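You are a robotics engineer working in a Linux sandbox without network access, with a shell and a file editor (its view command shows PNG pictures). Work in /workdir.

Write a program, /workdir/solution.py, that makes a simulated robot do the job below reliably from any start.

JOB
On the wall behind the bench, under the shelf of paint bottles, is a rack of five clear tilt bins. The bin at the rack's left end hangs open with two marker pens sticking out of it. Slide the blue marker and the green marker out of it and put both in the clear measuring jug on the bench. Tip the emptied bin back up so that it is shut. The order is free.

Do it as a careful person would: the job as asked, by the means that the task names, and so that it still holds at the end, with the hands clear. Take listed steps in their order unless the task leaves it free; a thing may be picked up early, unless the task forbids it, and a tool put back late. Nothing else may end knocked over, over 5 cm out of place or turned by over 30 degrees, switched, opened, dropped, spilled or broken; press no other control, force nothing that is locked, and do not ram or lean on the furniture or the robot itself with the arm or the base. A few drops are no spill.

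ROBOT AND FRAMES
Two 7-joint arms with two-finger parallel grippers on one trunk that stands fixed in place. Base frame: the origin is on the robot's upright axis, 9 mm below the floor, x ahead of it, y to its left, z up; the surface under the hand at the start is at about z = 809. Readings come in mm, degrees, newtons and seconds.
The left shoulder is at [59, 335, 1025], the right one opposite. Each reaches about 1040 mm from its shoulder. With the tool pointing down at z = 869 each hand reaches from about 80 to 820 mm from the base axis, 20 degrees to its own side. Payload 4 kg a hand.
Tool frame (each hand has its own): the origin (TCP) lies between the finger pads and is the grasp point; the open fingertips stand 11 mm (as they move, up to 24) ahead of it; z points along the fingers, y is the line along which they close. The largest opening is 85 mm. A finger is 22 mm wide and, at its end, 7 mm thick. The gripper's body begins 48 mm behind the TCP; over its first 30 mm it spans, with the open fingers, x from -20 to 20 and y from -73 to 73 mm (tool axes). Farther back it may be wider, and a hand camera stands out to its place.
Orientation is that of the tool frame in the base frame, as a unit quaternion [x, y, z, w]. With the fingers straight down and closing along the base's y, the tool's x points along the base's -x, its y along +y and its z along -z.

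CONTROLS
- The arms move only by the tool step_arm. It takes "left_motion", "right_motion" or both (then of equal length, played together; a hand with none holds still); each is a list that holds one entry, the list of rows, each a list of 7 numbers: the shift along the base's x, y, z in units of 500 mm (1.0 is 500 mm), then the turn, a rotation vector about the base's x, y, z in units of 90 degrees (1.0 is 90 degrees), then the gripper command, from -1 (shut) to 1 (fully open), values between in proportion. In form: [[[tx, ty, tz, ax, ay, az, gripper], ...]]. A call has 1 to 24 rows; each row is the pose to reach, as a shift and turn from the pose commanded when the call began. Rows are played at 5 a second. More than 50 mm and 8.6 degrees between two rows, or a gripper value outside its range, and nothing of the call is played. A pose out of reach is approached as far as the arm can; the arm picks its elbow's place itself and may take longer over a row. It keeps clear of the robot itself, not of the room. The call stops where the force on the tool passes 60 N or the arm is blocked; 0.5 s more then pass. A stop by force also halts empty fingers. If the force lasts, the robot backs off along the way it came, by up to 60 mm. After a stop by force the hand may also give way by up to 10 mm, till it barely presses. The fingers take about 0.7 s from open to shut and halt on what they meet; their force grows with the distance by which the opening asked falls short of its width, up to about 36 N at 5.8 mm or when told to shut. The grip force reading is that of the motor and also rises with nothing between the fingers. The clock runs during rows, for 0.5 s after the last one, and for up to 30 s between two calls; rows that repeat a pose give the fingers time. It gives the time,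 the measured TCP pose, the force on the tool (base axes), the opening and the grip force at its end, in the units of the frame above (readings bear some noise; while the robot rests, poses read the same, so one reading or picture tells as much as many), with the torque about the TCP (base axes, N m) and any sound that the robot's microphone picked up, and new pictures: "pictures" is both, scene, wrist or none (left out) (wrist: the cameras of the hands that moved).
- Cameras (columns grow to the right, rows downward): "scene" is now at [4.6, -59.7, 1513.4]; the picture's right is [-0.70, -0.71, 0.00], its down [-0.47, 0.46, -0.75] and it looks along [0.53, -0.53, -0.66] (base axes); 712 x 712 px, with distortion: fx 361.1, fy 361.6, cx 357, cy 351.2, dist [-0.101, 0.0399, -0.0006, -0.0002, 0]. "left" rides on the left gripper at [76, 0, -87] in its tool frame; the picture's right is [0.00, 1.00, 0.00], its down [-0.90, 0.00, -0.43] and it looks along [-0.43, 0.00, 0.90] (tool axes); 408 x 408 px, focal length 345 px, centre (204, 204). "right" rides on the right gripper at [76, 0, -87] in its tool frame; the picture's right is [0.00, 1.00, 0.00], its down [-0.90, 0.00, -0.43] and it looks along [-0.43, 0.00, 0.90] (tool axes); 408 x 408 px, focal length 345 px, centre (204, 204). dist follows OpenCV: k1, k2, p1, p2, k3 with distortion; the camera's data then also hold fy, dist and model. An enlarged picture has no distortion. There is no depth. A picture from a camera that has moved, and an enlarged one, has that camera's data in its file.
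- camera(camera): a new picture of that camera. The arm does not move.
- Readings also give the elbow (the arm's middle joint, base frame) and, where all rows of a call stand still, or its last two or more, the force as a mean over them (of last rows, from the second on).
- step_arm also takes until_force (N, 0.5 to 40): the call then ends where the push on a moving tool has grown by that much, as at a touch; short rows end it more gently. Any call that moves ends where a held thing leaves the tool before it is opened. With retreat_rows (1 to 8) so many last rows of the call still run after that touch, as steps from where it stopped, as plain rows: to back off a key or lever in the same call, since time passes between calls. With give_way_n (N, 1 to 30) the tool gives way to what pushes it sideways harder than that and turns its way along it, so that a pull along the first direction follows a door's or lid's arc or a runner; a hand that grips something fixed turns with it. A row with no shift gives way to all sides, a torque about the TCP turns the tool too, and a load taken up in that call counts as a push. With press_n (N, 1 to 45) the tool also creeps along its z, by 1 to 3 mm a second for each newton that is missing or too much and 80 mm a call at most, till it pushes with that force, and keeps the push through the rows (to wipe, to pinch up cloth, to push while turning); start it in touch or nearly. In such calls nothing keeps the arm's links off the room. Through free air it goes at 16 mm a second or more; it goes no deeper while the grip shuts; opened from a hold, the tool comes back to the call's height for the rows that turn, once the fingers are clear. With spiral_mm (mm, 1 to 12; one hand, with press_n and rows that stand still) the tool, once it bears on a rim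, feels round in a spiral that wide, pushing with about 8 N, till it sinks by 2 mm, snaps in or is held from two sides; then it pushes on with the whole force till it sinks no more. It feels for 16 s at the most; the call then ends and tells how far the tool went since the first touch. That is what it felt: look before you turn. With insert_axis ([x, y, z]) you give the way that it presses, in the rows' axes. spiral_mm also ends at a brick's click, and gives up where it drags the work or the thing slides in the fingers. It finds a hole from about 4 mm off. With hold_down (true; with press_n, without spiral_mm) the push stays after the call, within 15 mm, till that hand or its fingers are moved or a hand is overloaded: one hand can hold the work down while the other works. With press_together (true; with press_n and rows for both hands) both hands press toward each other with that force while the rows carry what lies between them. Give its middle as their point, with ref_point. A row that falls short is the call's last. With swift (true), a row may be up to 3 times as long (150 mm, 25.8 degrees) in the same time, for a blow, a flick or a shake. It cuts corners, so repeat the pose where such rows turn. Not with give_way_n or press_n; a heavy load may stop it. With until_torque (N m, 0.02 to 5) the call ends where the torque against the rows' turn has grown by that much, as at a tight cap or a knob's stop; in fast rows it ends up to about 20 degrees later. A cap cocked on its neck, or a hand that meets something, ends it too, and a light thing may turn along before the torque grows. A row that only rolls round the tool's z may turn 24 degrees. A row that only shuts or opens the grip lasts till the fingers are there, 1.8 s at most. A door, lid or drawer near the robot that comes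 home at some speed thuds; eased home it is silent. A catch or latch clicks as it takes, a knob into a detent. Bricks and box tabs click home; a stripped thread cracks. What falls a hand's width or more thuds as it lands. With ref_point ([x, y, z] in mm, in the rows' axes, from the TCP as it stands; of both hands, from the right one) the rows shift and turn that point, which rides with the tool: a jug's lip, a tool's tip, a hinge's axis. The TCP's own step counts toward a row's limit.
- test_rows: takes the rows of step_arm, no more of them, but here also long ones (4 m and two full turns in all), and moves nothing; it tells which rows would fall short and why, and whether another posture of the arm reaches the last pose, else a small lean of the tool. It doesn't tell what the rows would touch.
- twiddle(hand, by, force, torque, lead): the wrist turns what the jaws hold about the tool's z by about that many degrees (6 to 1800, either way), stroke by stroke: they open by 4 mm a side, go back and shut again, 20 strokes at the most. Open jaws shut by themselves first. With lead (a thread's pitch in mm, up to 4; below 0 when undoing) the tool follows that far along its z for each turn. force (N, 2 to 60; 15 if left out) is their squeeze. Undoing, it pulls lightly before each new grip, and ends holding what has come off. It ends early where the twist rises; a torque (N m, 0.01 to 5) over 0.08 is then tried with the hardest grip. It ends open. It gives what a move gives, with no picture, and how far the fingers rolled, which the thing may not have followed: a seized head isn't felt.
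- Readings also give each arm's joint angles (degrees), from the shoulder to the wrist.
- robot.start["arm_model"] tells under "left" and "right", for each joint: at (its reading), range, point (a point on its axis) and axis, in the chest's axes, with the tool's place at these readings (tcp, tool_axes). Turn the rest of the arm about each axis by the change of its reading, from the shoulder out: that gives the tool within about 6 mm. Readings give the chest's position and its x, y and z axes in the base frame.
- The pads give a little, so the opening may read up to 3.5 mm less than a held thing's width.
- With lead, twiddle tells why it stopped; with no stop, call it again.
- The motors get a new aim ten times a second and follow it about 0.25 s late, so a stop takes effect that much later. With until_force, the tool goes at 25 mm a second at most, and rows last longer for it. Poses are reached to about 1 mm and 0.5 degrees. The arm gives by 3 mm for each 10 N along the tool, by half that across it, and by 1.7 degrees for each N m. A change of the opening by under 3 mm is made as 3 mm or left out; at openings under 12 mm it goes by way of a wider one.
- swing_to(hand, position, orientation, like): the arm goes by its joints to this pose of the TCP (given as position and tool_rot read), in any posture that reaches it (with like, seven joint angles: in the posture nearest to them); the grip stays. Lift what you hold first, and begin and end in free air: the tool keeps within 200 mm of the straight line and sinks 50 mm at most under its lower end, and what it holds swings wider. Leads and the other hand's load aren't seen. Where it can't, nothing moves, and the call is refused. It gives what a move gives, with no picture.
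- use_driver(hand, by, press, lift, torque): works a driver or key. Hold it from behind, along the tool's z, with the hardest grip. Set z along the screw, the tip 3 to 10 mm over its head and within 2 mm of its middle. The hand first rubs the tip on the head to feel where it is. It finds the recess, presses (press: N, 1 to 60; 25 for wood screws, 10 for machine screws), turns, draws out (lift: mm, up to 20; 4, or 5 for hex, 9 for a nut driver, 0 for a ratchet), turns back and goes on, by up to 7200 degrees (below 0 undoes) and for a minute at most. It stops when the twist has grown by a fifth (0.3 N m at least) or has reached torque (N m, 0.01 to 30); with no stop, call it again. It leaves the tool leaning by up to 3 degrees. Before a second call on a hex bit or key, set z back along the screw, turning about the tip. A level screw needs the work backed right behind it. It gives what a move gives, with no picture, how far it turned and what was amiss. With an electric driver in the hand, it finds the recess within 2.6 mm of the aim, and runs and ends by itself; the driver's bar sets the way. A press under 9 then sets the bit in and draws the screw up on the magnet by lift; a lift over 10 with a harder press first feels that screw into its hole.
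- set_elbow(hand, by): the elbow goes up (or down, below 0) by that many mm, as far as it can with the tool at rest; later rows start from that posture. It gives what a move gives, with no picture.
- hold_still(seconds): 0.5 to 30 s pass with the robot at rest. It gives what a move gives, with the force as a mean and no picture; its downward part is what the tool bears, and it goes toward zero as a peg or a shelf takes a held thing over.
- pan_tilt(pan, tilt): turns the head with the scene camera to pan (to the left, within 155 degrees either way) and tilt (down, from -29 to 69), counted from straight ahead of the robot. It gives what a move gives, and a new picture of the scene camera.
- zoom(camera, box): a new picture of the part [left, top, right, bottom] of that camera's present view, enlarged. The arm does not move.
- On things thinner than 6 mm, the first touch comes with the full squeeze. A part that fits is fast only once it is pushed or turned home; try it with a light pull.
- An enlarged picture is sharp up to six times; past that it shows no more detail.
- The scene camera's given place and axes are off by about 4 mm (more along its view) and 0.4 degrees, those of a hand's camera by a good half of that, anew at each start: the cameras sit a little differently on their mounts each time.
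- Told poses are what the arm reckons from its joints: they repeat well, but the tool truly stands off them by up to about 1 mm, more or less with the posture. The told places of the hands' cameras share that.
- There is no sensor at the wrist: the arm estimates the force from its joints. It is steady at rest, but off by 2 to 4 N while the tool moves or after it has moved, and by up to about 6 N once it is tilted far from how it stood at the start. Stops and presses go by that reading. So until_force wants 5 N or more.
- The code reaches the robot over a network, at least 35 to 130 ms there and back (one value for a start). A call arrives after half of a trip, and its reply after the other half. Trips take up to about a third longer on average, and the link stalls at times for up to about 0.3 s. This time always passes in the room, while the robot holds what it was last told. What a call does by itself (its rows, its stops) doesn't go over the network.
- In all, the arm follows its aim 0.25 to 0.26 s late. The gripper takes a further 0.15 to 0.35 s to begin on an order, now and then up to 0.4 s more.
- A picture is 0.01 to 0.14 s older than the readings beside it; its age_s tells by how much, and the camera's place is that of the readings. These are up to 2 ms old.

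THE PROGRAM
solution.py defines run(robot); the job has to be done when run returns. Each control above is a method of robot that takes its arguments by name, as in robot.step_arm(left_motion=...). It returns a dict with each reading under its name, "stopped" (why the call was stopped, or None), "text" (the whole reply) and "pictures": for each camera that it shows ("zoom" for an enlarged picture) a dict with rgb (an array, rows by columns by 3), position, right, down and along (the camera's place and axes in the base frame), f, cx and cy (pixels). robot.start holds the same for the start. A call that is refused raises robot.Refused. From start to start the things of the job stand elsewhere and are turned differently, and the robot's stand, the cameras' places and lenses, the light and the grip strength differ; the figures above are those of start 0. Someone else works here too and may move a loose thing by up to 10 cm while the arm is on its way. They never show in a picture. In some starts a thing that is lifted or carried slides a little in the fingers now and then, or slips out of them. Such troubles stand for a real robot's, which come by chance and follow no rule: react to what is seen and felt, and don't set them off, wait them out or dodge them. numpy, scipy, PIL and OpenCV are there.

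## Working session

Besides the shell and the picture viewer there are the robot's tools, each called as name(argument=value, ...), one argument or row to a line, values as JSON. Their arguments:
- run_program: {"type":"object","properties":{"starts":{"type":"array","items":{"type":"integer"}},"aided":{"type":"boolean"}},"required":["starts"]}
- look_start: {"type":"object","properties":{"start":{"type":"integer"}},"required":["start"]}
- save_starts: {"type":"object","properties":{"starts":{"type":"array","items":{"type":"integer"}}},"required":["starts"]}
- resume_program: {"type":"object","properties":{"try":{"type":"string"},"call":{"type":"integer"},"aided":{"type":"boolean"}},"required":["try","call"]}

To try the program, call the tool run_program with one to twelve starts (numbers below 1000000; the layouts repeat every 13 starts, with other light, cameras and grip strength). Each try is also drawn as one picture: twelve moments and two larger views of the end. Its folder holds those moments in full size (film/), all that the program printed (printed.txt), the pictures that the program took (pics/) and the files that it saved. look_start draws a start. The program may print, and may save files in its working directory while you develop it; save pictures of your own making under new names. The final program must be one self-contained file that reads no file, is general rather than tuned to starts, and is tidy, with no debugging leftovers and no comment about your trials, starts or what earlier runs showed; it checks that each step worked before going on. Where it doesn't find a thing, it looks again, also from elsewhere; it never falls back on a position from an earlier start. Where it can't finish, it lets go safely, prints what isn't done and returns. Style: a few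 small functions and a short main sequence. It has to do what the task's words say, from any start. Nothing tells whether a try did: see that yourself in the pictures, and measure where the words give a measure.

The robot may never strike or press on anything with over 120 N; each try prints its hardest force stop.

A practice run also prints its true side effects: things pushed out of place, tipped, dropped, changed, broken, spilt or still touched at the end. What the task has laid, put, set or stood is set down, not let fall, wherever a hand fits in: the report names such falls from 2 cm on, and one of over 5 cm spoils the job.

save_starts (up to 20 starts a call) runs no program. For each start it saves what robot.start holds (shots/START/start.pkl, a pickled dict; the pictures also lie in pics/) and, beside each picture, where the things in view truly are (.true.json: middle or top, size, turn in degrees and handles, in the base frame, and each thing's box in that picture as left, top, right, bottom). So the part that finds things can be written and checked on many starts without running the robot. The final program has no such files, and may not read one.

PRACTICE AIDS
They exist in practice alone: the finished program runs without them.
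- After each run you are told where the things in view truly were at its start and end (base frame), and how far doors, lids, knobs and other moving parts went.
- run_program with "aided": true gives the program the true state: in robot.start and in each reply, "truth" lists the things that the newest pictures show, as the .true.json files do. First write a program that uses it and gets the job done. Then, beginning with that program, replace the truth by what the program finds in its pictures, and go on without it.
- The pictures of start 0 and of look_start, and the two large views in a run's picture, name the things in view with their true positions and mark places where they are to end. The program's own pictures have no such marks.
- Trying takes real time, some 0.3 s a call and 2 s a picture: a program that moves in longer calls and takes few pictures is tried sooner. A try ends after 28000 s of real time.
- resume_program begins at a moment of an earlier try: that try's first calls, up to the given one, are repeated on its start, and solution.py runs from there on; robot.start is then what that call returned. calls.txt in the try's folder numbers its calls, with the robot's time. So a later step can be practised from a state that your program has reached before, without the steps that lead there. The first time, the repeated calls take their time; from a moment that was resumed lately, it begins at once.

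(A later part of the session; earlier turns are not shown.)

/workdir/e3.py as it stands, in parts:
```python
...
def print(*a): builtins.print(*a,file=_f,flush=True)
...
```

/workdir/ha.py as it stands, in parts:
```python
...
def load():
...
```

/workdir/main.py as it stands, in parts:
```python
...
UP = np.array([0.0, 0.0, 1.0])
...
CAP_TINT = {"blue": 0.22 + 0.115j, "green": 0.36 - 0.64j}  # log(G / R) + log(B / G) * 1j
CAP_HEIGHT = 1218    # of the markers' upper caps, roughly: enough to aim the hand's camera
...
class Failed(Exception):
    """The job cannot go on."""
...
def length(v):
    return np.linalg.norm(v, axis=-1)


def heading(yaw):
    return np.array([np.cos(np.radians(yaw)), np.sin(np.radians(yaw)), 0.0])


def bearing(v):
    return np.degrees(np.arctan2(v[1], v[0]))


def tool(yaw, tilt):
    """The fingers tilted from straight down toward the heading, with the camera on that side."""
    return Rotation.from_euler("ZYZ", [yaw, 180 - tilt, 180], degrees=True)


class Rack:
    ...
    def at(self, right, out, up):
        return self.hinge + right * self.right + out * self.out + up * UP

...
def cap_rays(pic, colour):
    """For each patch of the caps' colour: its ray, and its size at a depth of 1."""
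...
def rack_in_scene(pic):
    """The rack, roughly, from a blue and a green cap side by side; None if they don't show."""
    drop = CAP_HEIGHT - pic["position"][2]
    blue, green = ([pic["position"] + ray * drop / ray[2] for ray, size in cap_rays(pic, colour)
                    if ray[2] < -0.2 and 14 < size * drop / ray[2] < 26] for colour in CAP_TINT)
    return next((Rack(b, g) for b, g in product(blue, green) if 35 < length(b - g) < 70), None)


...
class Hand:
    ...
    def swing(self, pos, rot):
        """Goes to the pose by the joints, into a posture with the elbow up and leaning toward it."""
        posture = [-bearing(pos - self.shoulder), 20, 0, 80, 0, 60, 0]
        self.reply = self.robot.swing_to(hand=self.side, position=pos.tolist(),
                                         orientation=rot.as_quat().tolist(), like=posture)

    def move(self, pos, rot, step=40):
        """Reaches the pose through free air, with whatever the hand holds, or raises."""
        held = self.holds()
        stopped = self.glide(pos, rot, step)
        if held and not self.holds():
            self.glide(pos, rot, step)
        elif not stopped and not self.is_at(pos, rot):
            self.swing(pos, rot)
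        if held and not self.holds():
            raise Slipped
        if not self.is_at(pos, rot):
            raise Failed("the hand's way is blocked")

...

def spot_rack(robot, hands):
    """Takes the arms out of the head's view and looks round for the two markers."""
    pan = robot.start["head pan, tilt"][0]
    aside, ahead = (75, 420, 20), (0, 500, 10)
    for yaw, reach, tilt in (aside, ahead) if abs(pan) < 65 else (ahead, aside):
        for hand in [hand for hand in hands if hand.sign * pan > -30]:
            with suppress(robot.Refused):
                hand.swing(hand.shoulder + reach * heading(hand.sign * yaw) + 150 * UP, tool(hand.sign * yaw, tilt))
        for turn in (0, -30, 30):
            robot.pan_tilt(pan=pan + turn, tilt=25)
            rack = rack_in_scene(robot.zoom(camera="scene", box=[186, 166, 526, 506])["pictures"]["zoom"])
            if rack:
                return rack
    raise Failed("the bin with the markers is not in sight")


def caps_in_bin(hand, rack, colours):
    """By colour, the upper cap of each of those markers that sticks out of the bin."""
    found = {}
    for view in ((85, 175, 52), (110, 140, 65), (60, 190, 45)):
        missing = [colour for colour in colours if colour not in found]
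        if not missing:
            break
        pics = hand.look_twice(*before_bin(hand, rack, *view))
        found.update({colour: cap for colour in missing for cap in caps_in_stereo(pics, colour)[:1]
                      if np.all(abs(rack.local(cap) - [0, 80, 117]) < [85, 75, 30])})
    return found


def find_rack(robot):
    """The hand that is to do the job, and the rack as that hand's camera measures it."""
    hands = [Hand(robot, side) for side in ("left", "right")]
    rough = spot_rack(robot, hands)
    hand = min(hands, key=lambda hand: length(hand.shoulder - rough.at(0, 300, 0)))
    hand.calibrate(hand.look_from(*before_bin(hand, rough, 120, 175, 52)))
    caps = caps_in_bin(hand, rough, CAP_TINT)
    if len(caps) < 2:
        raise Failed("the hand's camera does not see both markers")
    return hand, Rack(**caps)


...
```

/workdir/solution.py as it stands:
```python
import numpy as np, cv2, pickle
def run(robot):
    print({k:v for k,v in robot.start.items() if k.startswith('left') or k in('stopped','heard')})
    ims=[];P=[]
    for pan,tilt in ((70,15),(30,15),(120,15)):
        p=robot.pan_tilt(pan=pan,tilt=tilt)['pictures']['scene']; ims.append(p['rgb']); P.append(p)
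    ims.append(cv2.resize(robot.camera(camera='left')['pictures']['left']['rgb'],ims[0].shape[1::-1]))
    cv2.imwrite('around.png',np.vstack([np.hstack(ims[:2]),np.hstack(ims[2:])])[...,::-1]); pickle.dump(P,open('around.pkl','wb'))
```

resume_program(
  try="024_start302",
  call=1,
)

```text
start 302: the program ran to its end; ended at 15 s after 4 calls; force stops 1, the hardest at 62 N; side effects: none; picture: runs/025_start302/film.png
truly, at the start (base frame, mm): marker pen middle [807.0, -146.0, 1167.0], turned 3.0 degrees; measuring jug middle [422.0, -205.0, 871.0], turned 75.0 degrees; marker pen middle [810.0, -196.0, 1167.0], turned 3.0 degrees; first confetti bin middle [844.0, -169.0, 1146.0], turned to 38.0 degrees (shut 0.0, open 38.0); drying cabinet door middle [608.0, -286.0, 919.0], turned to 0.0 degrees (shut 0.0, open 115.0); wet watercolor card middle [386.0, -366.0, 799.0], turned -87.0 degrees; misprinted card middle [349.0, 273.0, 799.0], turned -87.0 degrees; wrapped mug blank middle [357.0, 143.0, 846.0], turned -87.0 degrees; heat press heat dial middle [627.0, 389.0, 896.0], turned to 0.0 degrees (shut 0.0, open 180.0); coaster blank middle [338.0, 453.0, 800.0], turned 1.0 degrees; drying cabinet start key middle [624.0, -469.0, 898.0], slid to -0.0 (shut 0.0, open 4.0); heat press top platen middle [629.0, 560.0, 902.0], turned to -0.8 degrees (shut 0.0, open 62.0); heat press power switch middle [713.0, 414.0, 893.0], turned to -0.0 degrees (shut 0.0, open 40.0); coaster blank middle [329.0, 602.0, 800.0], turned 4.0 degrees; drying cabinet middle [748.0, -312.0, 918.0], turned -87.0 degrees
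truly, at the end (base frame, mm): measuring jug middle [422.0, -205.0, 871.0], turned 75.0 degrees; standing card middle [200.0, 885.0, 1268.0], turned -87.0 degrees; drying cabinet door middle [608.0, -286.0, 919.0], turned to 0.0 degrees (shut 0.0, open 115.0); wet watercolor card middle [386.0, -366.0, 799.0], turned -87.0 degrees; standing card middle [191.0, 1030.0, 1268.0], turned -87.0 degrees; drying cabinet start key middle [624.0, -469.0, 898.0], slid to -0.0 (shut 0.0, open 4.0); standing card middle [200.0, 885.0, 1508.0], turned -87.0 degrees; coaster blank middle [329.0, 602.0, 800.0], turned 4.0 degrees; drying cabinet middle [748.0, -312.0, 918.0], turned -87.0 degrees
truly, parts that move: first confetti bin turns from 0 (shut) to 38 (open) degrees: 38 at the start, 38 to 38 on the way, 38 at the end; drying cabinet door turns from 0 (shut) to 115 (open) degrees: 0 at the start, 0 to 0 on the way, 0 at the end; heat press heat dial turns from 0 (shut) to 180 (open) degrees: 0 at the start, 0 to 0 on the way, 0 at the end; drying cabinet start key slides from 0 (shut) to 4 (open) mm: -0 at the start, -0 to -0 on the way, -0 at the end; heat press top platen turns from 0 (shut) to 62 (open) degrees: -0.8 at the start, -0.8 to -0.8 on the way, -0.8 at the end; heat press power switch turns from 0 (shut) to 40 (open) degrees: -0 at the start, -0 to -0 on the way, -0 at the end
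{'stopped': 'stopped (left hand): the force on the tool passed its limit at 62 N (the readings are from after the stop); the commanded pose is now the measured one', 'left_position': [241.5, 695.3, 1183.2], 'left_tool_rot': [0.842, 0.48, 0.181, -0.169], 'left_ft_force': [1.7, -2.8, -2.1], 'left_torque': [0.25, -0.08, 0.37], 'left_finger_gap': 85.3, 'left_grasp_force': 0.0, 'left_joint angles': [-64.3, -7.0, -4.8, 94.7, 6.5, 64.5, -1.4], 'left_elbow': [32.1, 285.9, 1442.0]}
```

View /workdir/runs/025_start302/around.png

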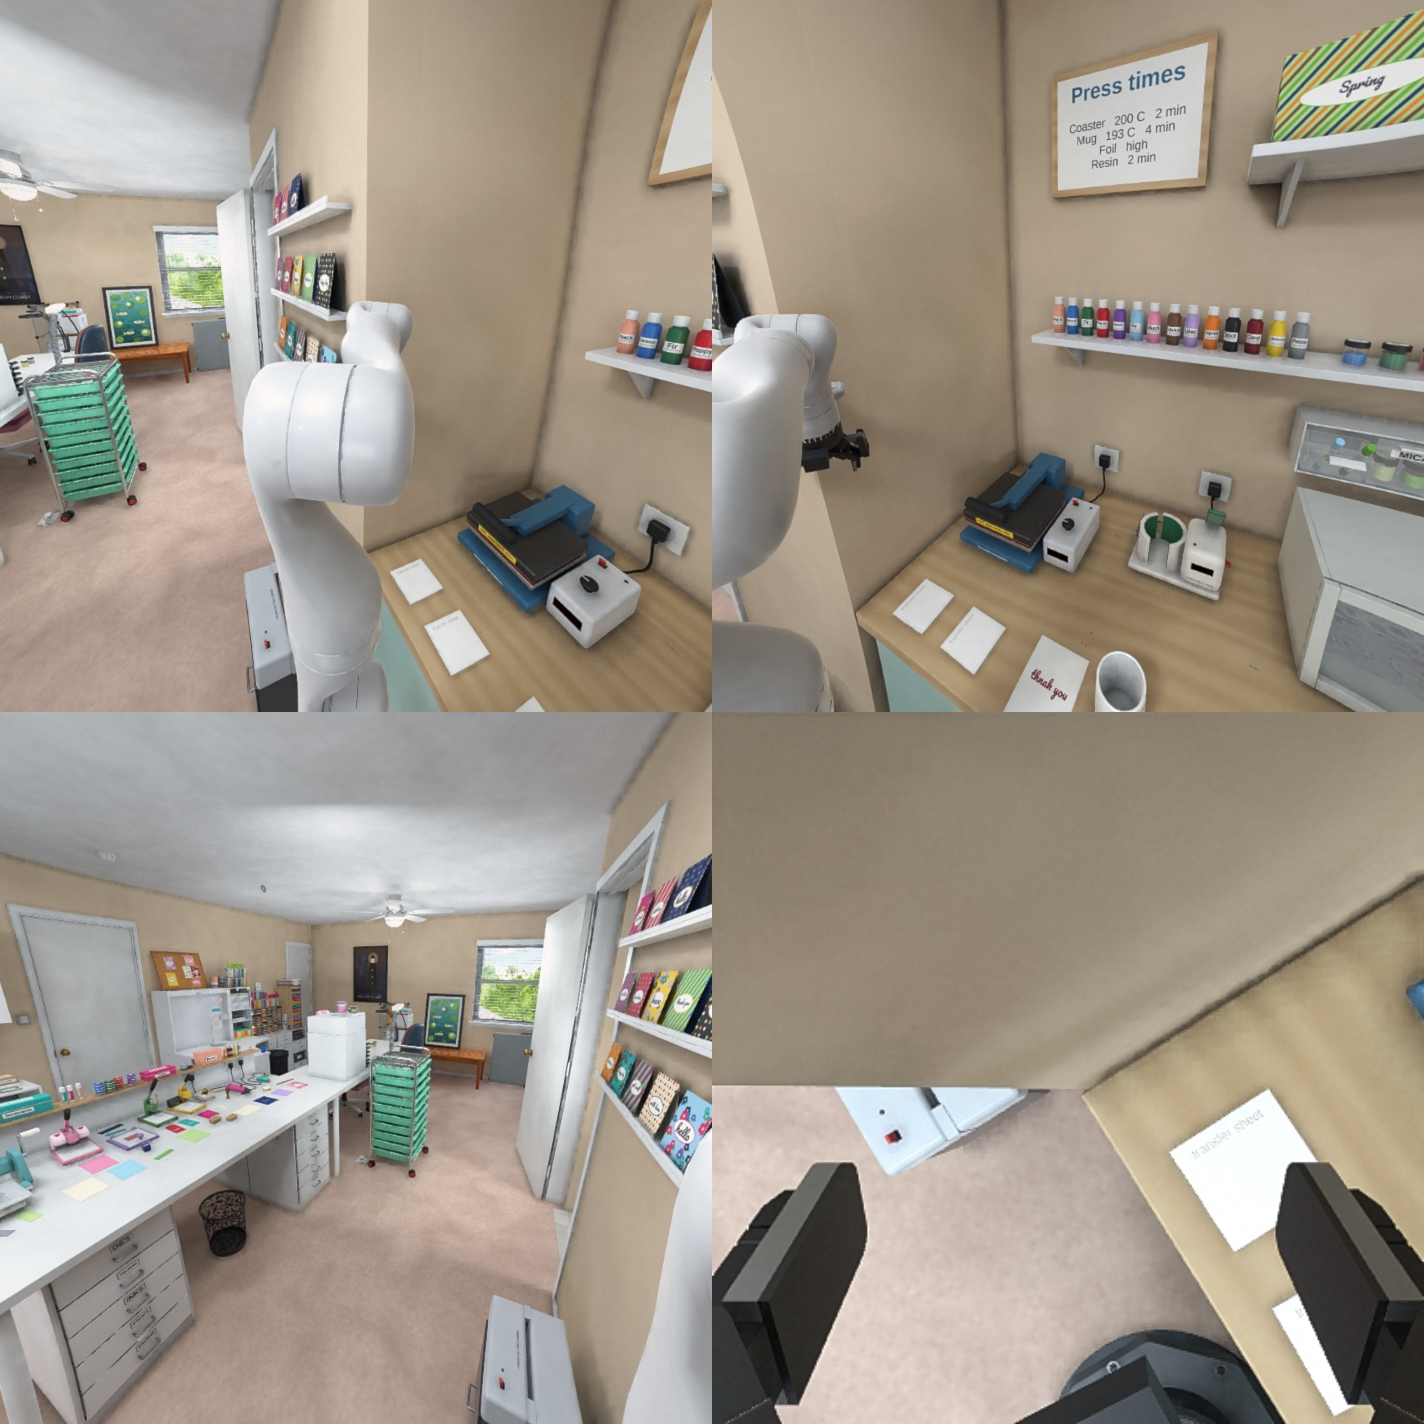

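```bash
cd /workdir && cp main.py solution.py; ls shots | tr '\n' ' '
```

```text
0 1 10 100 101 102 103 104 105 106 107 108 109 11 110 111 112 113 114 115 116 117 118 119 12 2 200 201 202 203 204 205 206 207 208 209 210 211 212 213 214 215 216 217 218 219 220 221 222 223 224 225 226 227 228 229 230 231 232 233 234 235 236 237 238 239 240 241 242 243 244 245 246 247 248 249 250 251 252 253 254 255 256 257 258 26 3 4 5 6 7 8 9 
```

```bash
cd /workdir && cat > stands.py <<'E'
import pickle,glob,json,numpy as np,cv2
import main as M
# reference places in start 302
hinge=np.array([849,-169.]); yaw0=3.0
ref={'drying cabinet door':(608,-286),'wet watercolor card':(386,-366),'heat press heat dial':(627,389),'drying cabinet start key':(624,-469),'first confetti bin':(844,-169),'wrapped mug blank':(357,143),'drying cabinet':(748,-312),'heat press top platen':(629,560),'first mica bin':(879,-292)}
R=np.c_[M.heading(yaw0-90)[:2],-M.heading(yaw0)[:2]]
ref={k:complex(*((np.array(v)-hinge)@R)).conjugate() for k,v in ref.items()}   # right + 1j*(-out): a proper rotation of the base frame
rows=[]
for d in glob.glob('shots/*'):
    try: S=pickle.load(open(d+'/start.pkl','rb'))
    except: continue
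    T={}
    for f in glob.glob(d+'/pics/*.true.json'):
        J=json.load(open(f)); J=J if isinstance(J,list) else next(v for v in J.values() if isinstance(v,list))
        for t in J:
            if t['name'] in ref: T[t['name']]=complex(*t['centre'][:2])
    if len(T)<2: print('few',d); continue
    z=np.array(list(T.values())); w=np.array([ref[k] for k in T])
    a=np.vdot(z-z.mean(),w-w.mean()); a/=abs(a); b=w.mean()-a*z.mean()
    caps=(-80j-b)/a
    rows.append(dict(s=int(d[6:]),a=a,b=b,pan=S['head pan, tilt'][0],bear=np.degrees(np.angle(caps)),L=S['left_position'],R=S['right_position'],LJ=S['left_joint angles'],RJ=S['right_joint angles']))
pickle.dump(rows,open('tmp/stands.pkl','wb'))
seen=set()
for r in sorted(rows,key=lambda r:r['b'].real):
    key=(round(r['b'].real/25),round(r['b'].imag/25),round(r['pan']/10))
    if key in seen: continue
    seen.add(key); l=r['a']*complex(*r['L'][:2])+r['b']; q=r['a']*complex(*r['R'][:2])+r['b']
    print(r['s'],f"c {r['b'].real:.0f},{-r['b'].imag:.0f} y{90-np.degrees(np.angle(r['a'])):.0f} pan {r['pan']:.0f} b {r['bear']:.0f} L {r['L'][0]:.0f},{r['L'][1]:.0f}->{l.real:.0f},{-l.imag:.0f} R {r['R'][0]:.0f},{r['R'][1]:.0f}->{q.real:.0f},{-q.imag:.0f}")
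p=pickle.load(open('runs/025_start302/around.pkl','rb'))[1]
K=np.array([[p['f'],0,p['cx']],[0,p['fy'],p['cy']],[0,0,1]]); u=cv2.undistortPoints(np.array([[[858-712.,612]]]),K,np.array(p['dist']))[0,0]
ray=np.array(p['along'])+u[0]*np.array(p['right'])+u[1]*np.array(p['down']); c=p['position']+ray*(799-p['position'][2])/ray[2]; print('corner',c,(c[:2]-hinge)@R)
E
python3 stands.py
```

```text
233 c -590,805 y-7 pan -35 b -46 L 748,160->-841,83 R 164,-655->40,563
220 c -590,805 y-7 pan -48 b -46 L 748,160->-840,82 R 164,-655->40,563
103 c -590,805 y-7 pan -56 b -46 L 748,159->-840,82 R 174,-655->39,552
12 c -590,805 y-7 pan -34 b -46 L 748,160->-840,82 R 164,-656->40,563
251 c -581,841 y3 pan -35 b -35 L 485,226->-784,346 R 373,-335->-229,484
108 c -581,841 y3 pan -49 b -35 L 485,227->-785,345 R 373,-335->-228,484
225 c -581,841 y3 pan -39 b -35 L 485,227->-785,346 R 374,-335->-228,484
0 c -520,822 y-5 pan -45 b -40 L 485,227->-792,360 R 374,-335->-222,417
212 c -431,790 y3 pan -33 b -29 L 374,335->-748,401 R 374,-335->-78,433
204 c -335,954 y-7 pan -12 b -28 L 374,336->-713,623 R 374,-335->-48,542
217 c -335,954 y-7 pan -17 b -28 L 374,335->-713,623 R 374,-336->-47,541
107 c -213,839 y3 pan -20 b -13 L 373,336->-529,449 R 374,-335->141,483
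224 c -213,839 y3 pan -25 b -13 L 374,336->-529,448 R 499,-335->148,358
3 c -162,989 y-42 pan -54 b -52 L 373,335->-661,936 R 374,-335->-163,487
250 c -162,989 y-42 pan -58 b -52 L 373,335->-661,936 R 373,-335->-163,487
252 c -126,968 y-43 pan -52 b -51 L 374,336->-627,926 R 374,-336->-138,466
226 c -126,968 y-43 pan -59 b -51 L 373,335->-626,925 R 374,-336->-137,466
109 c -126,968 y-43 pan -37 b -51 L 374,335->-626,926 R 163,-656->240,401
6 c -123,863 y-4 pan -8 b -13 L 373,335->-483,513 R 374,-336->186,467
257 c -118,822 y-0 pan -7 b -9 L 374,335->-454,449 R 374,-335->217,448
10 c -118,822 y-0 pan -1 b -9 L 373,336->-454,449 R 374,-336->217,448
205 c -118,922 y-0 pan -14 b -8 L 374,335->-454,548 R 374,-335->216,548
219 c -87,898 y1 pan -0 b -5 L 374,335->-413,517 R 374,-335->257,533
235 c -73,919 y-39 pan -38 b -44 L 374,336->-570,843 R 164,-656->329,375
1 c -73,919 y-39 pan -34 b -44 L 374,336->-570,844 R 164,-659->332,374
231 c -68,972 y-45 pan -50 b -49 L 373,336->-569,946 R 374,-335->-95,471
218 c -67,972 y-45 pan -58 b -49 L 374,335->-569,945 R 164,-656->280,392
106 c -44,870 y-4 pan -0 b -8 L 374,335->-407,524 R 374,-336->262,472
245 c -37,948 y-44 pan -54 b -46 L 373,335->-537,909 R 174,-658->319,368
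211 c -13,838 y3 pan 6 b 2 L 374,336->-328,447 R 374,-335->342,482
232 c 12,798 y1 pan -6 b 2 L 374,335->-314,416 R 374,-335->356,432
201 c 77,862 y-4 pan 7 b 2 L 374,335->-283,512 R 374,-336->387,466
243 c 114,801 y-7 pan 18 b 2 L 373,336->-265,471 R 374,-336->402,389
9 c 114,801 y-7 pan 8 b 2 L 374,336->-265,471 R 500,-335->386,264
4 c 120,936 y3 pan 5 b 11 L 374,335->-197,547 R 373,-336->473,579
240 c 126,812 y-4 pan 4 b 6 L 374,336->-234,461 R 374,-335->435,416
214 c 127,912 y-49 pan -43 b -40 L 374,336->-376,920 R 174,-658->428,302
227 c 128,911 y-4 pan 16 b 5 L 374,336->-233,562 R 499,-335->428,390
253 c 128,911 y-4 pan 8 b 5 L 374,336->-233,561 R 374,-336->437,515
255 c 133,981 y46 pan 63 b 55 L 373,336->170,481 R 374,-335->634,965
203 c 133,981 y46 pan 45 b 55 L 373,335->171,481 R 373,-335->634,965
216 c 133,981 y46 pan 41 b 55 L 374,336->171,480 R 373,-336->634,966
202 c 171,778 y5 pan 29 b 19 L 374,336->-128,375 R 373,-335->540,439
111 c 172,978 y-40 pan -24 b -29 L 374,335->-324,904 R 374,-335->193,477
248 c 176,767 y6 pan 10 b 20 L 373,335->-122,363 R 373,-336->546,428
222 c 176,767 y6 pan 25 b 20 L 374,334->-121,363 R 374,-336->546,428
11 c 212,796 y1 pan 27 b 18 L 374,335->-114,414 R 373,-336->556,431
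113 c 214,800 y-7 pan 21 b 10 L 374,335->-164,469 R 374,-336->502,388
221 c 230,867 y-5 pan 12 b 11 L 373,335->-139,528 R 374,-335->528,463
234 c 230,867 y-5 pan 26 b 11 L 374,336->-139,526 R 373,-336->529,463
247 c 230,867 y-5 pan 19 b 11 L 373,335->-139,527 R 374,-336->530,463
2 c 256,969 y266 pan -72 b -78 L 373,336->-90,1332 R 62,-673->142,302
249 c 256,969 y266 pan -78 b -78 L 374,336->-90,1332 R 62,-677->142,299
206 c 262,746 y1 pan 28 b 23 L 374,335->-64,364 R 374,-336->607,380
258 c 263,846 y1 pan 27 b 20 L 374,335->-64,464 R 373,-335->607,481
200 c 322,815 y2 pan 28 b 25 L 373,336->-1,432 R 372,-336->670,454
8 c 331,880 y1 pan 35 b 24 L 374,336->4,498 R 374,-336->675,515
242 c 331,880 y1 pan 21 b 24 L 373,336->4,498 R 374,-335->675,515
101 c 331,770 y-0 pan 16 b 26 L 374,335->-5,396 R 374,-336->667,396
26 c 331,967 y-50 pan -18 b -30 L 374,335->-170,988 R 374,-335->256,470
corner [232.2943927 723.9955288 799.       ] [-924.04758714  569.12465878]
```

```bash
cd /workdir && python3 - <<'E'
s=open('main.py').read()
s=s.replace('''    def move(self, pos, rot, step=40):''','''    def park(self, yaw, reach=240, tilt=-15):
        """Turns the arm to that heading; by default with the hand tucked in, so that it needs little room."""
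        with suppress(self.robot.Refused):
            self.swing(self.shoulder + reach * heading(yaw) + 150 * UP, tool(yaw, tilt))

    def move(self, pos, rot, step=40):''')
a=s.index('def spot_rack'); b=s.index('def caps_in_bin')
s=s[:a]+'''def rack_toward(robot, pan):
    robot.pan_tilt(pan=pan, tilt=25)
    return rack_in_scene(robot.zoom(camera="scene", box=[186, 166, 526, 506])["pictures"]["zoom"])


def spot_rack(robot, hands):
    """Looks round for the two markers, if need be with the nearer arm out of the head's view."""
    pan = robot.start["head pan, tilt"][0]
    nearer = max(hands, key=lambda hand: hand.sign * pan)
    aside, ahead = [75 * nearer.sign], [0, 500, 10]
    rack = rack_toward(robot, pan)
    for place in (aside, ahead) if abs(pan) < 65 else (ahead, aside):
        if not rack:
            nearer.park(*place)
            rack = rack_toward(robot, pan) or rack_toward(robot, pan - 30) or rack_toward(robot, pan + 30)
    if not rack:
        raise Failed("the bin with the markers is not in sight")
    return rack


def choose_hand(hands, rack):
    """Turns the nearer arm toward the bin, and the other one aside if it is in the way."""
    work = rack.at(0, 300, 0)
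    hand, idle = sorted(hands, key=lambda hand: length(hand.shoulder - work))
    if length(idle.pos - work) < 520:
        idle.park(65 * idle.sign)
    hand.park(bearing(rack.hinge - hand.shoulder))
    return hand


'''+s[b:]
s=s.replace('''    hand = min(hands, key=lambda hand: length(hand.shoulder - rough.at(0, 300, 0)))
''','''    hand = choose_hand(hands, rough)
''')
open('main.py','w').write(s)
E
cat main.py wrap.py > solution.py; python3 - <<'E'
import pickle,glob,collections
from main import *
c=collections.Counter()
for f in sorted(glob.glob('runs/0[012]*/data.pkl')):
    try: D=pickle.load(open(f,'rb'))
    except Exception: continue
    for d in D:
        if isinstance(d,dict) and d.get('call')=='zoom' and 'reply' in d:
            pic=d['reply']['pictures']['zoom']; drop=CAP_HEIGHT-pic['position'][2]
            blue,green=([pic["position"]+ray*drop/ray[2] for ray,size in cap_rays(pic,k) if ray[2]<-0.2 and 14<size*drop/ray[2]<26] for k in CAP_TINT)
            n=sum(35<length(b-g)<70 for b,g in product(blue,green)); c[len(blue),len(green),int(n)]+=1
            if n!=1: print(f,n)
print(c)
E
```

```text
Counter({(1, 1, 1): 47, (2, 1, 1): 30, (3, 1, 1): 11, (1, 3, 1): 4, (1, 2, 1): 2})
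```

run_program(
  starts=[302,303,233,257,106,232,26,2,203,206,101,214],
)

```text
start 302: the program ran to its end; ended at 105 s after 67 calls; force stops 0; side effects: none; picture: runs/026_start302/film.png
truly, at the start (base frame, mm): marker pen middle [807.0, -146.0, 1167.0], turned 3.0 degrees; measuring jug middle [422.0, -205.0, 871.0], turned 75.0 degrees; marker pen middle [810.0, -196.0, 1167.0], turned 3.0 degrees; first confetti bin middle [844.0, -169.0, 1146.0], turned to 38.0 degrees (shut 0.0, open 38.0); drying cabinet door middle [608.0, -286.0, 919.0], turned to 0.0 degrees (shut 0.0, open 115.0); wet watercolor card middle [386.0, -366.0, 799.0], turned -87.0 degrees; misprinted card middle [349.0, 273.0, 799.0], turned -87.0 degrees; wrapped mug blank middle [357.0, 143.0, 846.0], turned -87.0 degrees; heat press heat dial middle [627.0, 389.0, 896.0], turned to 0.0 degrees (shut 0.0, open 180.0); coaster blank middle [338.0, 453.0, 800.0], turned 1.0 degrees; drying cabinet start key middle [624.0, -469.0, 898.0], slid to -0.0 (shut 0.0, open 4.0); heat press top platen middle [629.0, 560.0, 902.0], turned to -0.8 degrees (shut 0.0, open 62.0); heat press power switch middle [713.0, 414.0, 893.0], turned to -0.0 degrees (shut 0.0, open 40.0); coaster blank middle [329.0, 602.0, 800.0], turned 4.0 degrees; drying cabinet middle [748.0, -312.0, 918.0], turned -87.0 degrees
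truly, at the end (base frame, mm): marker pen middle [414.0, -219.0, 867.0], turned -107.0 degrees; measuring jug middle [422.0, -205.0, 871.0], turned 75.0 degrees; marker pen middle [403.0, -241.0, 875.0], turned 17.0 degrees; first confetti bin middle [872.0, -167.0, 1140.0], turned to -0.0 degrees (shut 0.0, open 38.0); glitter jar middle [870.0, -165.0, 1383.0], turned -102.0 degrees; first mica bin middle [879.0, -292.0, 1140.0], turned to -0.0 degrees (shut 0.0, open 38.0); mica jar middle [887.0, -267.0, 1131.0], turned -103.0 degrees; glitter jar middle [872.0, -228.0, 1383.0], turned -107.0 degrees; mica jar middle [890.0, -317.0, 1131.0], turned -90.0 degrees; glitter jar middle [878.0, -291.0, 1383.0], turned -98.0 degrees; acrylic paint bottle middle [864.0, -59.0, 1408.0], turned -86.0 degrees; acrylic paint bottle middle [860.0, -14.0, 1408.0], turned -75.0 degrees; glitter jar middle [880.0, -352.0, 1383.0], turned -91.0 degrees; flock jar middle [894.0, -392.0, 1131.0], turned -94.0 degrees; drying cabinet door middle [608.0, -286.0, 919.0], turned to 0.0 degrees (shut 0.0, open 115.0); acrylic paint bottle middle [858.0, 32.0, 1408.0], turned -92.0 degrees
truly, parts that move: first confetti bin turns from 0 (shut) to 38 (open) degrees: 38 at the start, -0 to 38 on the way, -0 at the end; drying cabinet door turns from 0 (shut) to 115 (open) degrees: 0 at the start, 0 to 0 on the way, 0 at the end; heat press heat dial turns from 0 (shut) to 180 (open) degrees: 0 at the start, 0 to 0 on the way, 0 at the end; drying cabinet start key slides from 0 (shut) to 4 (open) mm: -0 at the start, -0 to -0 on the way, -0 at the end; heat press top platen turns from 0 (shut) to 62 (open) degrees: -0.8 at the start, -0.8 to -0.8 on the way, -0.8 at the end; heat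 press power switch turns from 0 (shut) to 40 (open) degrees: -0 at the start, -0 to -0 on the way, -0 at the end; first mica bin turns from 0 (shut) to 38 (open) degrees: -0 at the start, -0 to -0 on the way, -0 at the end; first flock bin turns from 0 (shut) to 38 (open) degrees: -0 at the start, -0 to -0 on the way, -0 at the end

start 303: the program ran to its end; ended at 118 s after 70 calls; force stops 0; side effects: none; picture: runs/026_start303/film.png
truly, at the start (base frame, mm): marker pen middle [768.0, -370.0, 1176.0], turned 3.0 degrees; measuring jug middle [415.0, -405.0, 880.0], turned 122.0 degrees; marker pen middle [770.0, -420.0, 1176.0], turned 3.0 degrees; first confetti bin middle [805.0, -393.0, 1155.0], turned to 38.0 degrees (shut 0.0, open 38.0); drying cabinet door middle [568.0, -509.0, 928.0], turned to 0.0 degrees (shut 0.0, open 115.0); mug press clamp lever middle [704.0, -173.0, 982.0], turned to 0.0 degrees (shut 0.0, open 50.0); heat press top platen middle [593.0, 337.0, 910.0], turned to -0.8 degrees (shut 0.0, open 62.0); coaster blank middle [294.0, 381.0, 809.0], turned 4.0 degrees; coaster blank middle [302.0, 231.0, 809.0], turned 1.0 degrees; mug press power switch middle [701.0, -218.0, 864.0], turned to -0.0 degrees (shut 0.0, open 40.0); heat press heat dial middle [591.0, 166.0, 905.0], turned to 0.0 degrees (shut 0.0, open 180.0); misprinted card middle [327.0, -248.0, 808.0], turned -87.0 degrees; first mica bin middle [839.0, -516.0, 1149.0], turned to -0.0 degrees (shut 0.0, open 38.0); mug press middle [695.0, -99.0, 867.0], turned -87.0 degrees; heat press middle [644.0, 292.0, 872.0], turned -87.0 degrees; drying cabinet middle [708.0, -536.0, 927.0], turned -87.0 degrees
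truly, at the end (base frame, mm): marker pen middle [415.0, -409.0, 877.0], turned 83.0 degrees; measuring jug middle [415.0, -405.0, 880.0], turned 122.0 degrees; marker pen middle [421.0, -432.0, 878.0], turned 13.0 degrees; first confetti bin middle [833.0, -392.0, 1149.0], turned to -0.0 degrees (shut 0.0, open 38.0); glitter jar middle [830.0, -389.0, 1392.0], turned -102.0 degrees; glitter jar middle [832.0, -452.0, 1392.0], turned -107.0 degrees; mica jar middle [847.0, -491.0, 1140.0], turned -104.0 degrees; first mica bin middle [839.0, -516.0, 1149.0], turned to -0.0 degrees (shut 0.0, open 38.0); glitter jar middle [838.0, -515.0, 1392.0], turned -99.0 degrees; mica jar middle [850.0, -541.0, 1140.0], turned -90.0 degrees; acrylic paint bottle middle [825.0, -283.0, 1417.0], turned -86.0 degrees; acrylic paint bottle middle [822.0, -239.0, 1417.0], turned -75.0 degrees; heat press top platen middle [593.0, 337.0, 910.0], turned to -0.8 degrees (shut 0.0, open 62.0); glitter jar middle [840.0, -576.0, 1392.0], turned -91.0 degrees; coaster blank middle [294.0, 381.0, 809.0], turned 4.0 degrees; acrylic paint bottle middle [819.0, -192.0, 1417.0], turned -92.0 degrees
truly, parts that move: first confetti bin turns from 0 (shut) to 38 (open) degrees: 38 at the start, -0 to 38 on the way, -0 at the end; drying cabinet door turns from 0 (shut) to 115 (open) degrees: 0 at the start, 0 to 0 on the way, 0 at the end; mug press clamp lever turns from 0 (shut) to 50 (open) degrees: 0 at the start, 0 to 0 on the way, 0 at the end; heat press top platen turns from 0 (shut) to 62 (open) degrees: -0.8 at the start, -0.8 to -0.8 on the way, -0.8 at the end; mug press power switch turns from 0 (shut) to 40 (open) degrees: -0 at the start, -0 to -0 on the way, -0 at the end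; heat press heat dial turns from 0 (shut) to 180 (open) degrees: 0 at the start, 0 to 0 on the way, 0 at the end; first mica bin turns from 0 (shut) to 38 (open) degrees: -0 at the start, -0 to -0 on the way, -0 at the end; heat press power switch turns from 0 (shut) to 40 (open) degrees: -0 at the start, -0 to -0 on the way, -0 at the end

start 233: the program ran to its end; ended at 104 s after 67 calls; force stops 0; side effects: none; picture: runs/026_start233/film.png
truly, at the start (base frame, mm): marker pen middle [690.0, -654.0, 1172.0], turned -7.0 degrees; measuring jug middle [406.0, -463.0, 876.0], turned -118.0 degrees; marker pen middle [684.0, -704.0, 1173.0], turned -7.0 degrees; first confetti bin middle [722.0, -683.0, 1152.0], turned to 38.0 degrees (shut 0.0, open 38.0); heat press top platen middle [637.0, 72.0, 907.0], turned to -0.8 degrees (shut 0.0, open 62.0); heat press middle [680.0, 19.0, 869.0], turned -97.0 degrees; acrylic paint bottle middle [831.0, 13.0, 1414.0], turned -94.0 degrees; heat press power switch middle [694.0, -86.0, 898.0], turned to -0.0 degrees (shut 0.0, open 40.0); acrylic paint bottle middle [825.0, -30.0, 1414.0], turned -88.0 degrees; wet watercolor card middle [237.0, -798.0, 805.0], turned -97.0 degrees; heat press plug middle [881.0, -128.0, 934.0], turned -97.0 degrees; heat press heat dial middle [606.0, -96.0, 902.0], turned to 0.0 degrees (shut 0.0, open 180.0); acrylic paint bottle middle [818.0, -75.0, 1414.0], turned -90.0 degrees; drying cabinet door middle [469.0, -758.0, 924.0], turned to 0.0 degrees (shut 0.0, open 115.0); misprinted card middle [276.0, -460.0, 805.0], turned -97.0 degrees; acrylic paint bottle middle [813.0, -121.0, 1414.0], turned -95.0 degrees
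truly, at the end (base frame, mm): marker pen middle [406.0, -446.0, 873.0], turned 38.0 degrees; measuring jug middle [406.0, -463.0, 876.0], turned -118.0 degrees; marker pen middle [410.0, -471.0, 879.0], turned 21.0 degrees; first confetti bin middle [750.0, -687.0, 1146.0], turned to -0.0 degrees (shut 0.0, open 38.0); glitter jar middle [748.0, -684.0, 1389.0], turned -112.0 degrees; heat press top platen middle [637.0, 72.0, 907.0], turned to -0.8 degrees (shut 0.0, open 62.0); glitter jar middle [739.0, -746.0, 1389.0], turned -117.0 degrees; mica jar middle [748.0, -787.0, 1136.0], turned -113.0 degrees; first mica bin middle [736.0, -811.0, 1146.0], turned to -0.0 degrees (shut 0.0, open 38.0); mica jar middle [742.0, -837.0, 1136.0], turned -100.0 degrees; glitter jar middle [735.0, -809.0, 1389.0], turned -108.0 degrees; acrylic paint bottle middle [761.0, -578.0, 1414.0], turned -96.0 degrees; acrylic paint bottle middle [765.0, -534.0, 1414.0], turned -85.0 degrees; heat press middle [680.0, 19.0, 869.0], turned -97.0 degrees; glitter jar middle [726.0, -870.0, 1389.0], turned -101.0 degrees; acrylic paint bottle middle [831.0, 13.0, 1414.0], turned -94.0 degrees
truly, parts that move: first confetti bin turns from 0 (shut) to 38 (open) degrees: 38 at the start, -0 to 38 on the way, -0 at the end; heat press top platen turns from 0 (shut) to 62 (open) degrees: -0.8 at the start, -0.8 to -0.8 on the way, -0.8 at the end; heat press power switch turns from 0 (shut) to 40 (open) degrees: -0 at the start, -0 to -0 on the way, -0 at the end; heat press heat dial turns from 0 (shut) to 180 (open) degrees: 0 at the start, 0 to 0 on the way, 0 at the end; drying cabinet door turns from 0 (shut) to 115 (open) degrees: 0 at the start, 0 to 0 on the way, 0 at the end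; first mica bin turns from 0 (shut) to 38 (open) degrees: -0 at the start, -0 to -0 on the way, -0 at the end; first flock bin turns from 0 (shut) to 38 (open) degrees: -0 at the start, -0 to -0 on the way, -0 at the end; mug press clamp lever turns from 0 (shut) to 50 (open) degrees: 0 at the start, 0 to 0 on the way, 0 at the end

start 257: the program ran to its end; ended at 115 s after 68 calls; force stops 0; side effects: none; picture: runs/026_start257/film.png
truly, at the start (base frame, mm): marker pen middle [781.0, -94.0, 1167.0], turned 0.0 degrees; measuring jug middle [461.0, -150.0, 871.0], turned -169.0 degrees; marker pen middle [782.0, -144.0, 1167.0], turned 0.0 degrees; first confetti bin middle [817.0, -119.0, 1146.0], turned to 38.0 degrees (shut 0.0, open 38.0); wrapped mug blank middle [347.0, 219.0, 846.0], turned -90.0 degrees; drying cabinet door middle [575.0, -223.0, 919.0], turned to 0.0 degrees (shut 0.0, open 115.0); drying cabinet start key middle [582.0, -407.0, 898.0], slid to -0.0 (shut 0.0, open 4.0); misprinted card middle [346.0, 349.0, 799.0], turned -90.0 degrees; wet watercolor card middle [349.0, -291.0, 799.0], turned -90.0 degrees; heat press heat dial middle [630.0, 450.0, 896.0], turned to 0.0 degrees (shut 0.0, open 180.0); coaster blank middle [345.0, 529.0, 800.0], turned -2.0 degrees; drying cabinet middle [714.0, -257.0, 918.0], turned -90.0 degrees; filled resin mold middle [351.0, -581.0, 804.0], turned 0.0 degrees; misprinted card middle [347.0, 49.0, 799.0], turned -90.0 degrees; heat press power switch middle [717.0, 471.0, 892.0], turned to -0.0 degrees (shut 0.0, open 40.0); mug press heater jaw middle [721.0, 265.0, 859.0], slid to -0.0 (shut 0.0, open 5.0)
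truly, at the end (base frame, mm): marker pen middle [470.0, -142.0, 867.0], turned 15.0 degrees; measuring jug middle [461.0, -150.0, 871.0], turned -169.0 degrees; marker pen middle [465.0, -166.0, 873.0], turned 2.0 degrees; first confetti bin middle [845.0, -119.0, 1140.0], turned to -0.0 degrees (shut 0.0, open 38.0); glitter jar middle [843.0, -116.0, 1383.0], turned -105.0 degrees; mica jar middle [855.0, -218.0, 1131.0], turned -106.0 degrees; first mica bin middle [846.0, -244.0, 1140.0], turned to -0.0 degrees (shut 0.0, open 38.0); glitter jar middle [842.0, -179.0, 1383.0], turned -110.0 degrees; mica jar middle [855.0, -268.0, 1131.0], turned -93.0 degrees; glitter jar middle [845.0, -242.0, 1383.0], turned -101.0 degrees; acrylic paint bottle middle [843.0, -10.0, 1408.0], turned -89.0 degrees; acrylic paint bottle middle [842.0, 35.0, 1408.0], turned -78.0 degrees; glitter jar middle [844.0, -303.0, 1383.0], turned -94.0 degrees; flock jar middle [856.0, -343.0, 1131.0], turned -97.0 degrees; drying cabinet door middle [575.0, -223.0, 919.0], turned to 0.0 degrees (shut 0.0, open 115.0); acrylic paint bottle middle [842.0, 81.0, 1408.0], turned -95.0 degrees
truly, parts that move: first confetti bin turns from 0 (shut) to 38 (open) degrees: 38 at the start, -0 to 38 on the way, -0 at the end; drying cabinet door turns from 0 (shut) to 115 (open) degrees: 0 at the start, 0 to 0 on the way, 0 at the end; drying cabinet start key slides from 0 (shut) to 4 (open) mm: -0 at the start, -0 to -0 on the way, -0 at the end; heat press heat dial turns from 0 (shut) to 180 (open) degrees: 0 at the start, 0 to 0 on the way, 0 at the end; heat press power switch turns from 0 (shut) to 40 (open) degrees: -0 at the start, -0 to -0 on the way, -0 at the end; mug press heater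 jaw slides from 0 (shut) to 5 (open) mm: -0 at the start, -0 to -0 on the way, -0 at the end; first mica bin turns from 0 (shut) to 38 (open) degrees: -0 at the start, -0 to -0 on the way, -0 at the end; first flock bin turns from 0 (shut) to 38 (open) degrees: -0 at the start, -0 to -0 on the way, -0 at the end

start 106: the program ran to its end; ended at 114 s after 68 calls; force stops 0; side effects: none; picture: runs/026_start106/film.png
truly, at the start (base frame, mm): marker pen middle [826.0, -83.0, 1165.0], turned -4.0 degrees; measuring jug middle [483.0, -82.0, 869.0], turned -5.0 degrees; marker pen middle [822.0, -133.0, 1165.0], turned -4.0 degrees; first confetti bin middle [859.0, -111.0, 1145.0], turned to 38.0 degrees (shut 0.0, open 38.0); wrapped mug blank middle [416.0, 262.0, 845.0], turned -94.0 degrees; drying cabinet start key middle [602.0, -380.0, 897.0], slid to -0.0 (shut 0.0, open 4.0); misprinted card middle [425.0, 392.0, 797.0], turned -94.0 degrees; wet watercolor card middle [379.0, -247.0, 797.0], turned -94.0 degrees; drying cabinet door middle [610.0, -196.0, 917.0], turned to 0.0 degrees (shut 0.0, open 115.0); filled resin mold middle [359.0, -536.0, 803.0], turned -5.0 degrees; coaster blank middle [438.0, 571.0, 799.0], turned -7.0 degrees; misprinted card middle [404.0, 93.0, 797.0], turned -94.0 degrees; drying cabinet middle [746.0, -240.0, 917.0], turned -94.0 degrees; heat press heat dial middle [717.0, 471.0, 894.0], turned to 0.0 degrees (shut 0.0, open 180.0); filled resin mold middle [351.0, -636.0, 803.0], turned -10.0 degrees
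truly, at the end (base frame, mm): marker pen middle [461.0, -78.0, 863.0], turned -101.0 degrees; measuring jug middle [483.0, -82.0, 869.0], turned -5.0 degrees; marker pen middle [459.0, -96.0, 867.0], turned -11.0 degrees; first confetti bin middle [887.0, -113.0, 1138.0], turned to -0.0 degrees (shut 0.0, open 38.0); glitter jar middle [885.0, -110.0, 1382.0], turned -109.0 degrees; first mica bin middle [878.0, -237.0, 1138.0], turned to -0.0 degrees (shut 0.0, open 38.0); mica jar middle [889.0, -213.0, 1129.0], turned -111.0 degrees; glitter jar middle [879.0, -173.0, 1382.0], turned -114.0 degrees; mica jar middle [886.0, -263.0, 1129.0], turned -97.0 degrees; glitter jar middle [877.0, -236.0, 1382.0], turned -106.0 degrees; acrylic paint bottle middle [893.0, -4.0, 1407.0], turned -93.0 degrees; acrylic paint bottle middle [895.0, 40.0, 1407.0], turned -82.0 degrees; glitter jar middle [872.0, -297.0, 1382.0], turned -98.0 degrees; flock jar middle [880.0, -338.0, 1129.0], turned -102.0 degrees; drying cabinet door middle [610.0, -196.0, 917.0], turned to 0.0 degrees (shut 0.0, open 115.0); first flock bin middle [869.0, -362.0, 1138.0], turned to -0.0 degrees (shut 0.0, open 38.0)
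truly, parts that move: first confetti bin turns from 0 (shut) to 38 (open) degrees: 38 at the start, -0 to 38 on the way, -0 at the end; drying cabinet start key slides from 0 (shut) to 4 (open) mm: -0 at the start, -0 to -0 on the way, -0 at the end; drying cabinet door turns from 0 (shut) to 115 (open) degrees: 0 at the start, 0 to 0 on the way, 0 at the end; heat press heat dial turns from 0 (shut) to 180 (open) degrees: 0 at the start, 0 to 0 on the way, 0 at the end; first mica bin turns from 0 (shut) to 38 (open) degrees: -0 at the start, -0 to -0 on the way, -0 at the end; first flock bin turns from 0 (shut) to 38 (open) degrees: -0 at the start, -0 to -0 on the way, -0 at the end; mug press clamp lever turns from 0 (shut) to 50 (open) degrees: 0 at the start, 0 to 0 on the way, 0 at the end; mug press power switch turns from 0 (shut) to 40 (open) degrees: -0 at the start, -0 to -0 on the way, -0 at the end

start 232: the program ran to its end; ended at 111 s after 68 calls; force stops 0; side effects: none; picture: runs/026_start232/film.png
truly, at the start (base frame, mm): marker pen middle [756.0, 56.0, 1178.0], turned 2.0 degrees; measuring jug middle [433.0, 40.0, 882.0], turned 106.0 degrees; marker pen middle [757.0, 6.0, 1178.0], turned 2.0 degrees; first confetti bin middle [792.0, 32.0, 1157.0], turned to 38.0 degrees (shut 0.0, open 38.0); wrapped mug blank middle [314.0, 357.0, 857.0], turned -88.0 degrees; drying cabinet start key middle [564.0, -262.0, 909.0], slid to -0.0 (shut 0.0, open 4.0); filled resin mold middle [337.0, -442.0, 815.0], turned 1.0 degrees; misprinted card middle [318.0, 187.0, 810.0], turned -88.0 degrees; misprinted card middle [309.0, 487.0, 810.0], turned -88.0 degrees; mug press clamp lever middle [696.0, 254.0, 984.0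], turned to 0.0 degrees (shut 0.0, open 50.0); wet watercolor card middle [329.0, -153.0, 810.0], turned -88.0 degrees; drying cabinet door middle [553.0, -79.0, 930.0], turned to 0.0 degrees (shut 0.0, open 115.0); filled resin mold middle [340.0, -542.0, 815.0], turned -5.0 degrees; heat press heat dial middle [591.0, 596.0, 907.0], turned to 0.0 degrees (shut 0.0, open 180.0); mug press heater jaw middle [687.0, 413.0, 871.0], slid to -0.0 (shut 0.0, open 5.0); mug press middle [689.0, 329.0, 869.0], turned -88.0 degrees
truly, at the end (base frame, mm): marker pen middle [431.0, 38.0, 880.0], turned 73.0 degrees; measuring jug middle [433.0, 40.0, 882.0], turned 106.0 degrees; marker pen middle [432.0, 14.0, 880.0], turned 69.0 degrees; first confetti bin middle [820.0, 32.0, 1151.0], turned to -0.0 degrees (shut 0.0, open 38.0); glitter jar middle [818.0, 35.0, 1394.0], turned -103.0 degrees; mica jar middle [832.0, -67.0, 1142.0], turned -105.0 degrees; glitter jar middle [818.0, -28.0, 1394.0], turned -109.0 degrees; first mica bin middle [824.0, -93.0, 1151.0], turned to -0.0 degrees (shut 0.0, open 38.0); acrylic paint bottle middle [815.0, 141.0, 1419.0], turned -88.0 degrees; mica jar middle [834.0, -117.0, 1142.0], turned -91.0 degrees; glitter jar middle [823.0, -91.0, 1394.0], turned -100.0 degrees; acrylic paint bottle middle [813.0, 186.0, 1419.0], turned -76.0 degrees; glitter jar middle [823.0, -152.0, 1394.0], turned -93.0 degrees; acrylic paint bottle middle [812.0, 232.0, 1419.0], turned -94.0 degrees; flock jar middle [836.0, -192.0, 1142.0], turned -96.0 degrees; drying cabinet door middle [553.0, -79.0, 930.0], turned to 0.0 degrees (shut 0.0, open 115.0)
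truly, parts that move: first confetti bin turns from 0 (shut) to 38 (open) degrees: 38 at the start, -0 to 38 on the way, -0 at the end; drying cabinet start key slides from 0 (shut) to 4 (open) mm: -0 at the start, -0 to -0 on the way, -0 at the end; mug press clamp lever turns from 0 (shut) to 50 (open) degrees: 0 at the start, 0 to 0 on the way, 0 at the end; drying cabinet door turns from 0 (shut) to 115 (open) degrees: 0 at the start, 0 to 0 on the way, 0 at the end; heat press heat dial turns from 0 (shut) to 180 (open) degrees: 0 at the start, 0 to 0 on the way, 0 at the end; mug press heater jaw slides from 0 (shut) to 5 (open) mm: -0 at the start, -0 to -0 on the way, -0 at the end; mug press power switch turns from 0 (shut) to 40 (open) degrees: -0 at the start, -0 to -0 on the way, -0 at the end; mug press draw bar slides from 0 (shut) to 16 (open) mm: 0 at the start, 0 to 0 on the way, 0 at the end

start 26: the program ran to its end; ended at 109 s after 67 calls; force stops 0; side effects: none; picture: runs/026_start26/film.png
truly, at the start (base frame, mm): marker pen middle [864.0, -487.0, 1172.0], turned -50.0 degrees; measuring jug middle [663.0, -216.0, 876.0], turned -148.0 degrees; marker pen middle [826.0, -519.0, 1172.0], turned -50.0 degrees; first confetti bin middle [868.0, -531.0, 1151.0], turned to 38.0 degrees (shut 0.0, open 38.0); drying cabinet start key middle [495.0, -533.0, 903.0], slid to -0.0 (shut 0.0, open 4.0); wet watercolor card middle [437.0, -280.0, 804.0], turned -140.0 degrees; drying cabinet door middle [633.0, -411.0, 924.0], turned to 0.0 degrees (shut 0.0, open 115.0); filled resin mold middle [214.0, -466.0, 809.0], turned -51.0 degrees; drying cabinet middle [696.0, -539.0, 923.0], turned -140.0 degrees
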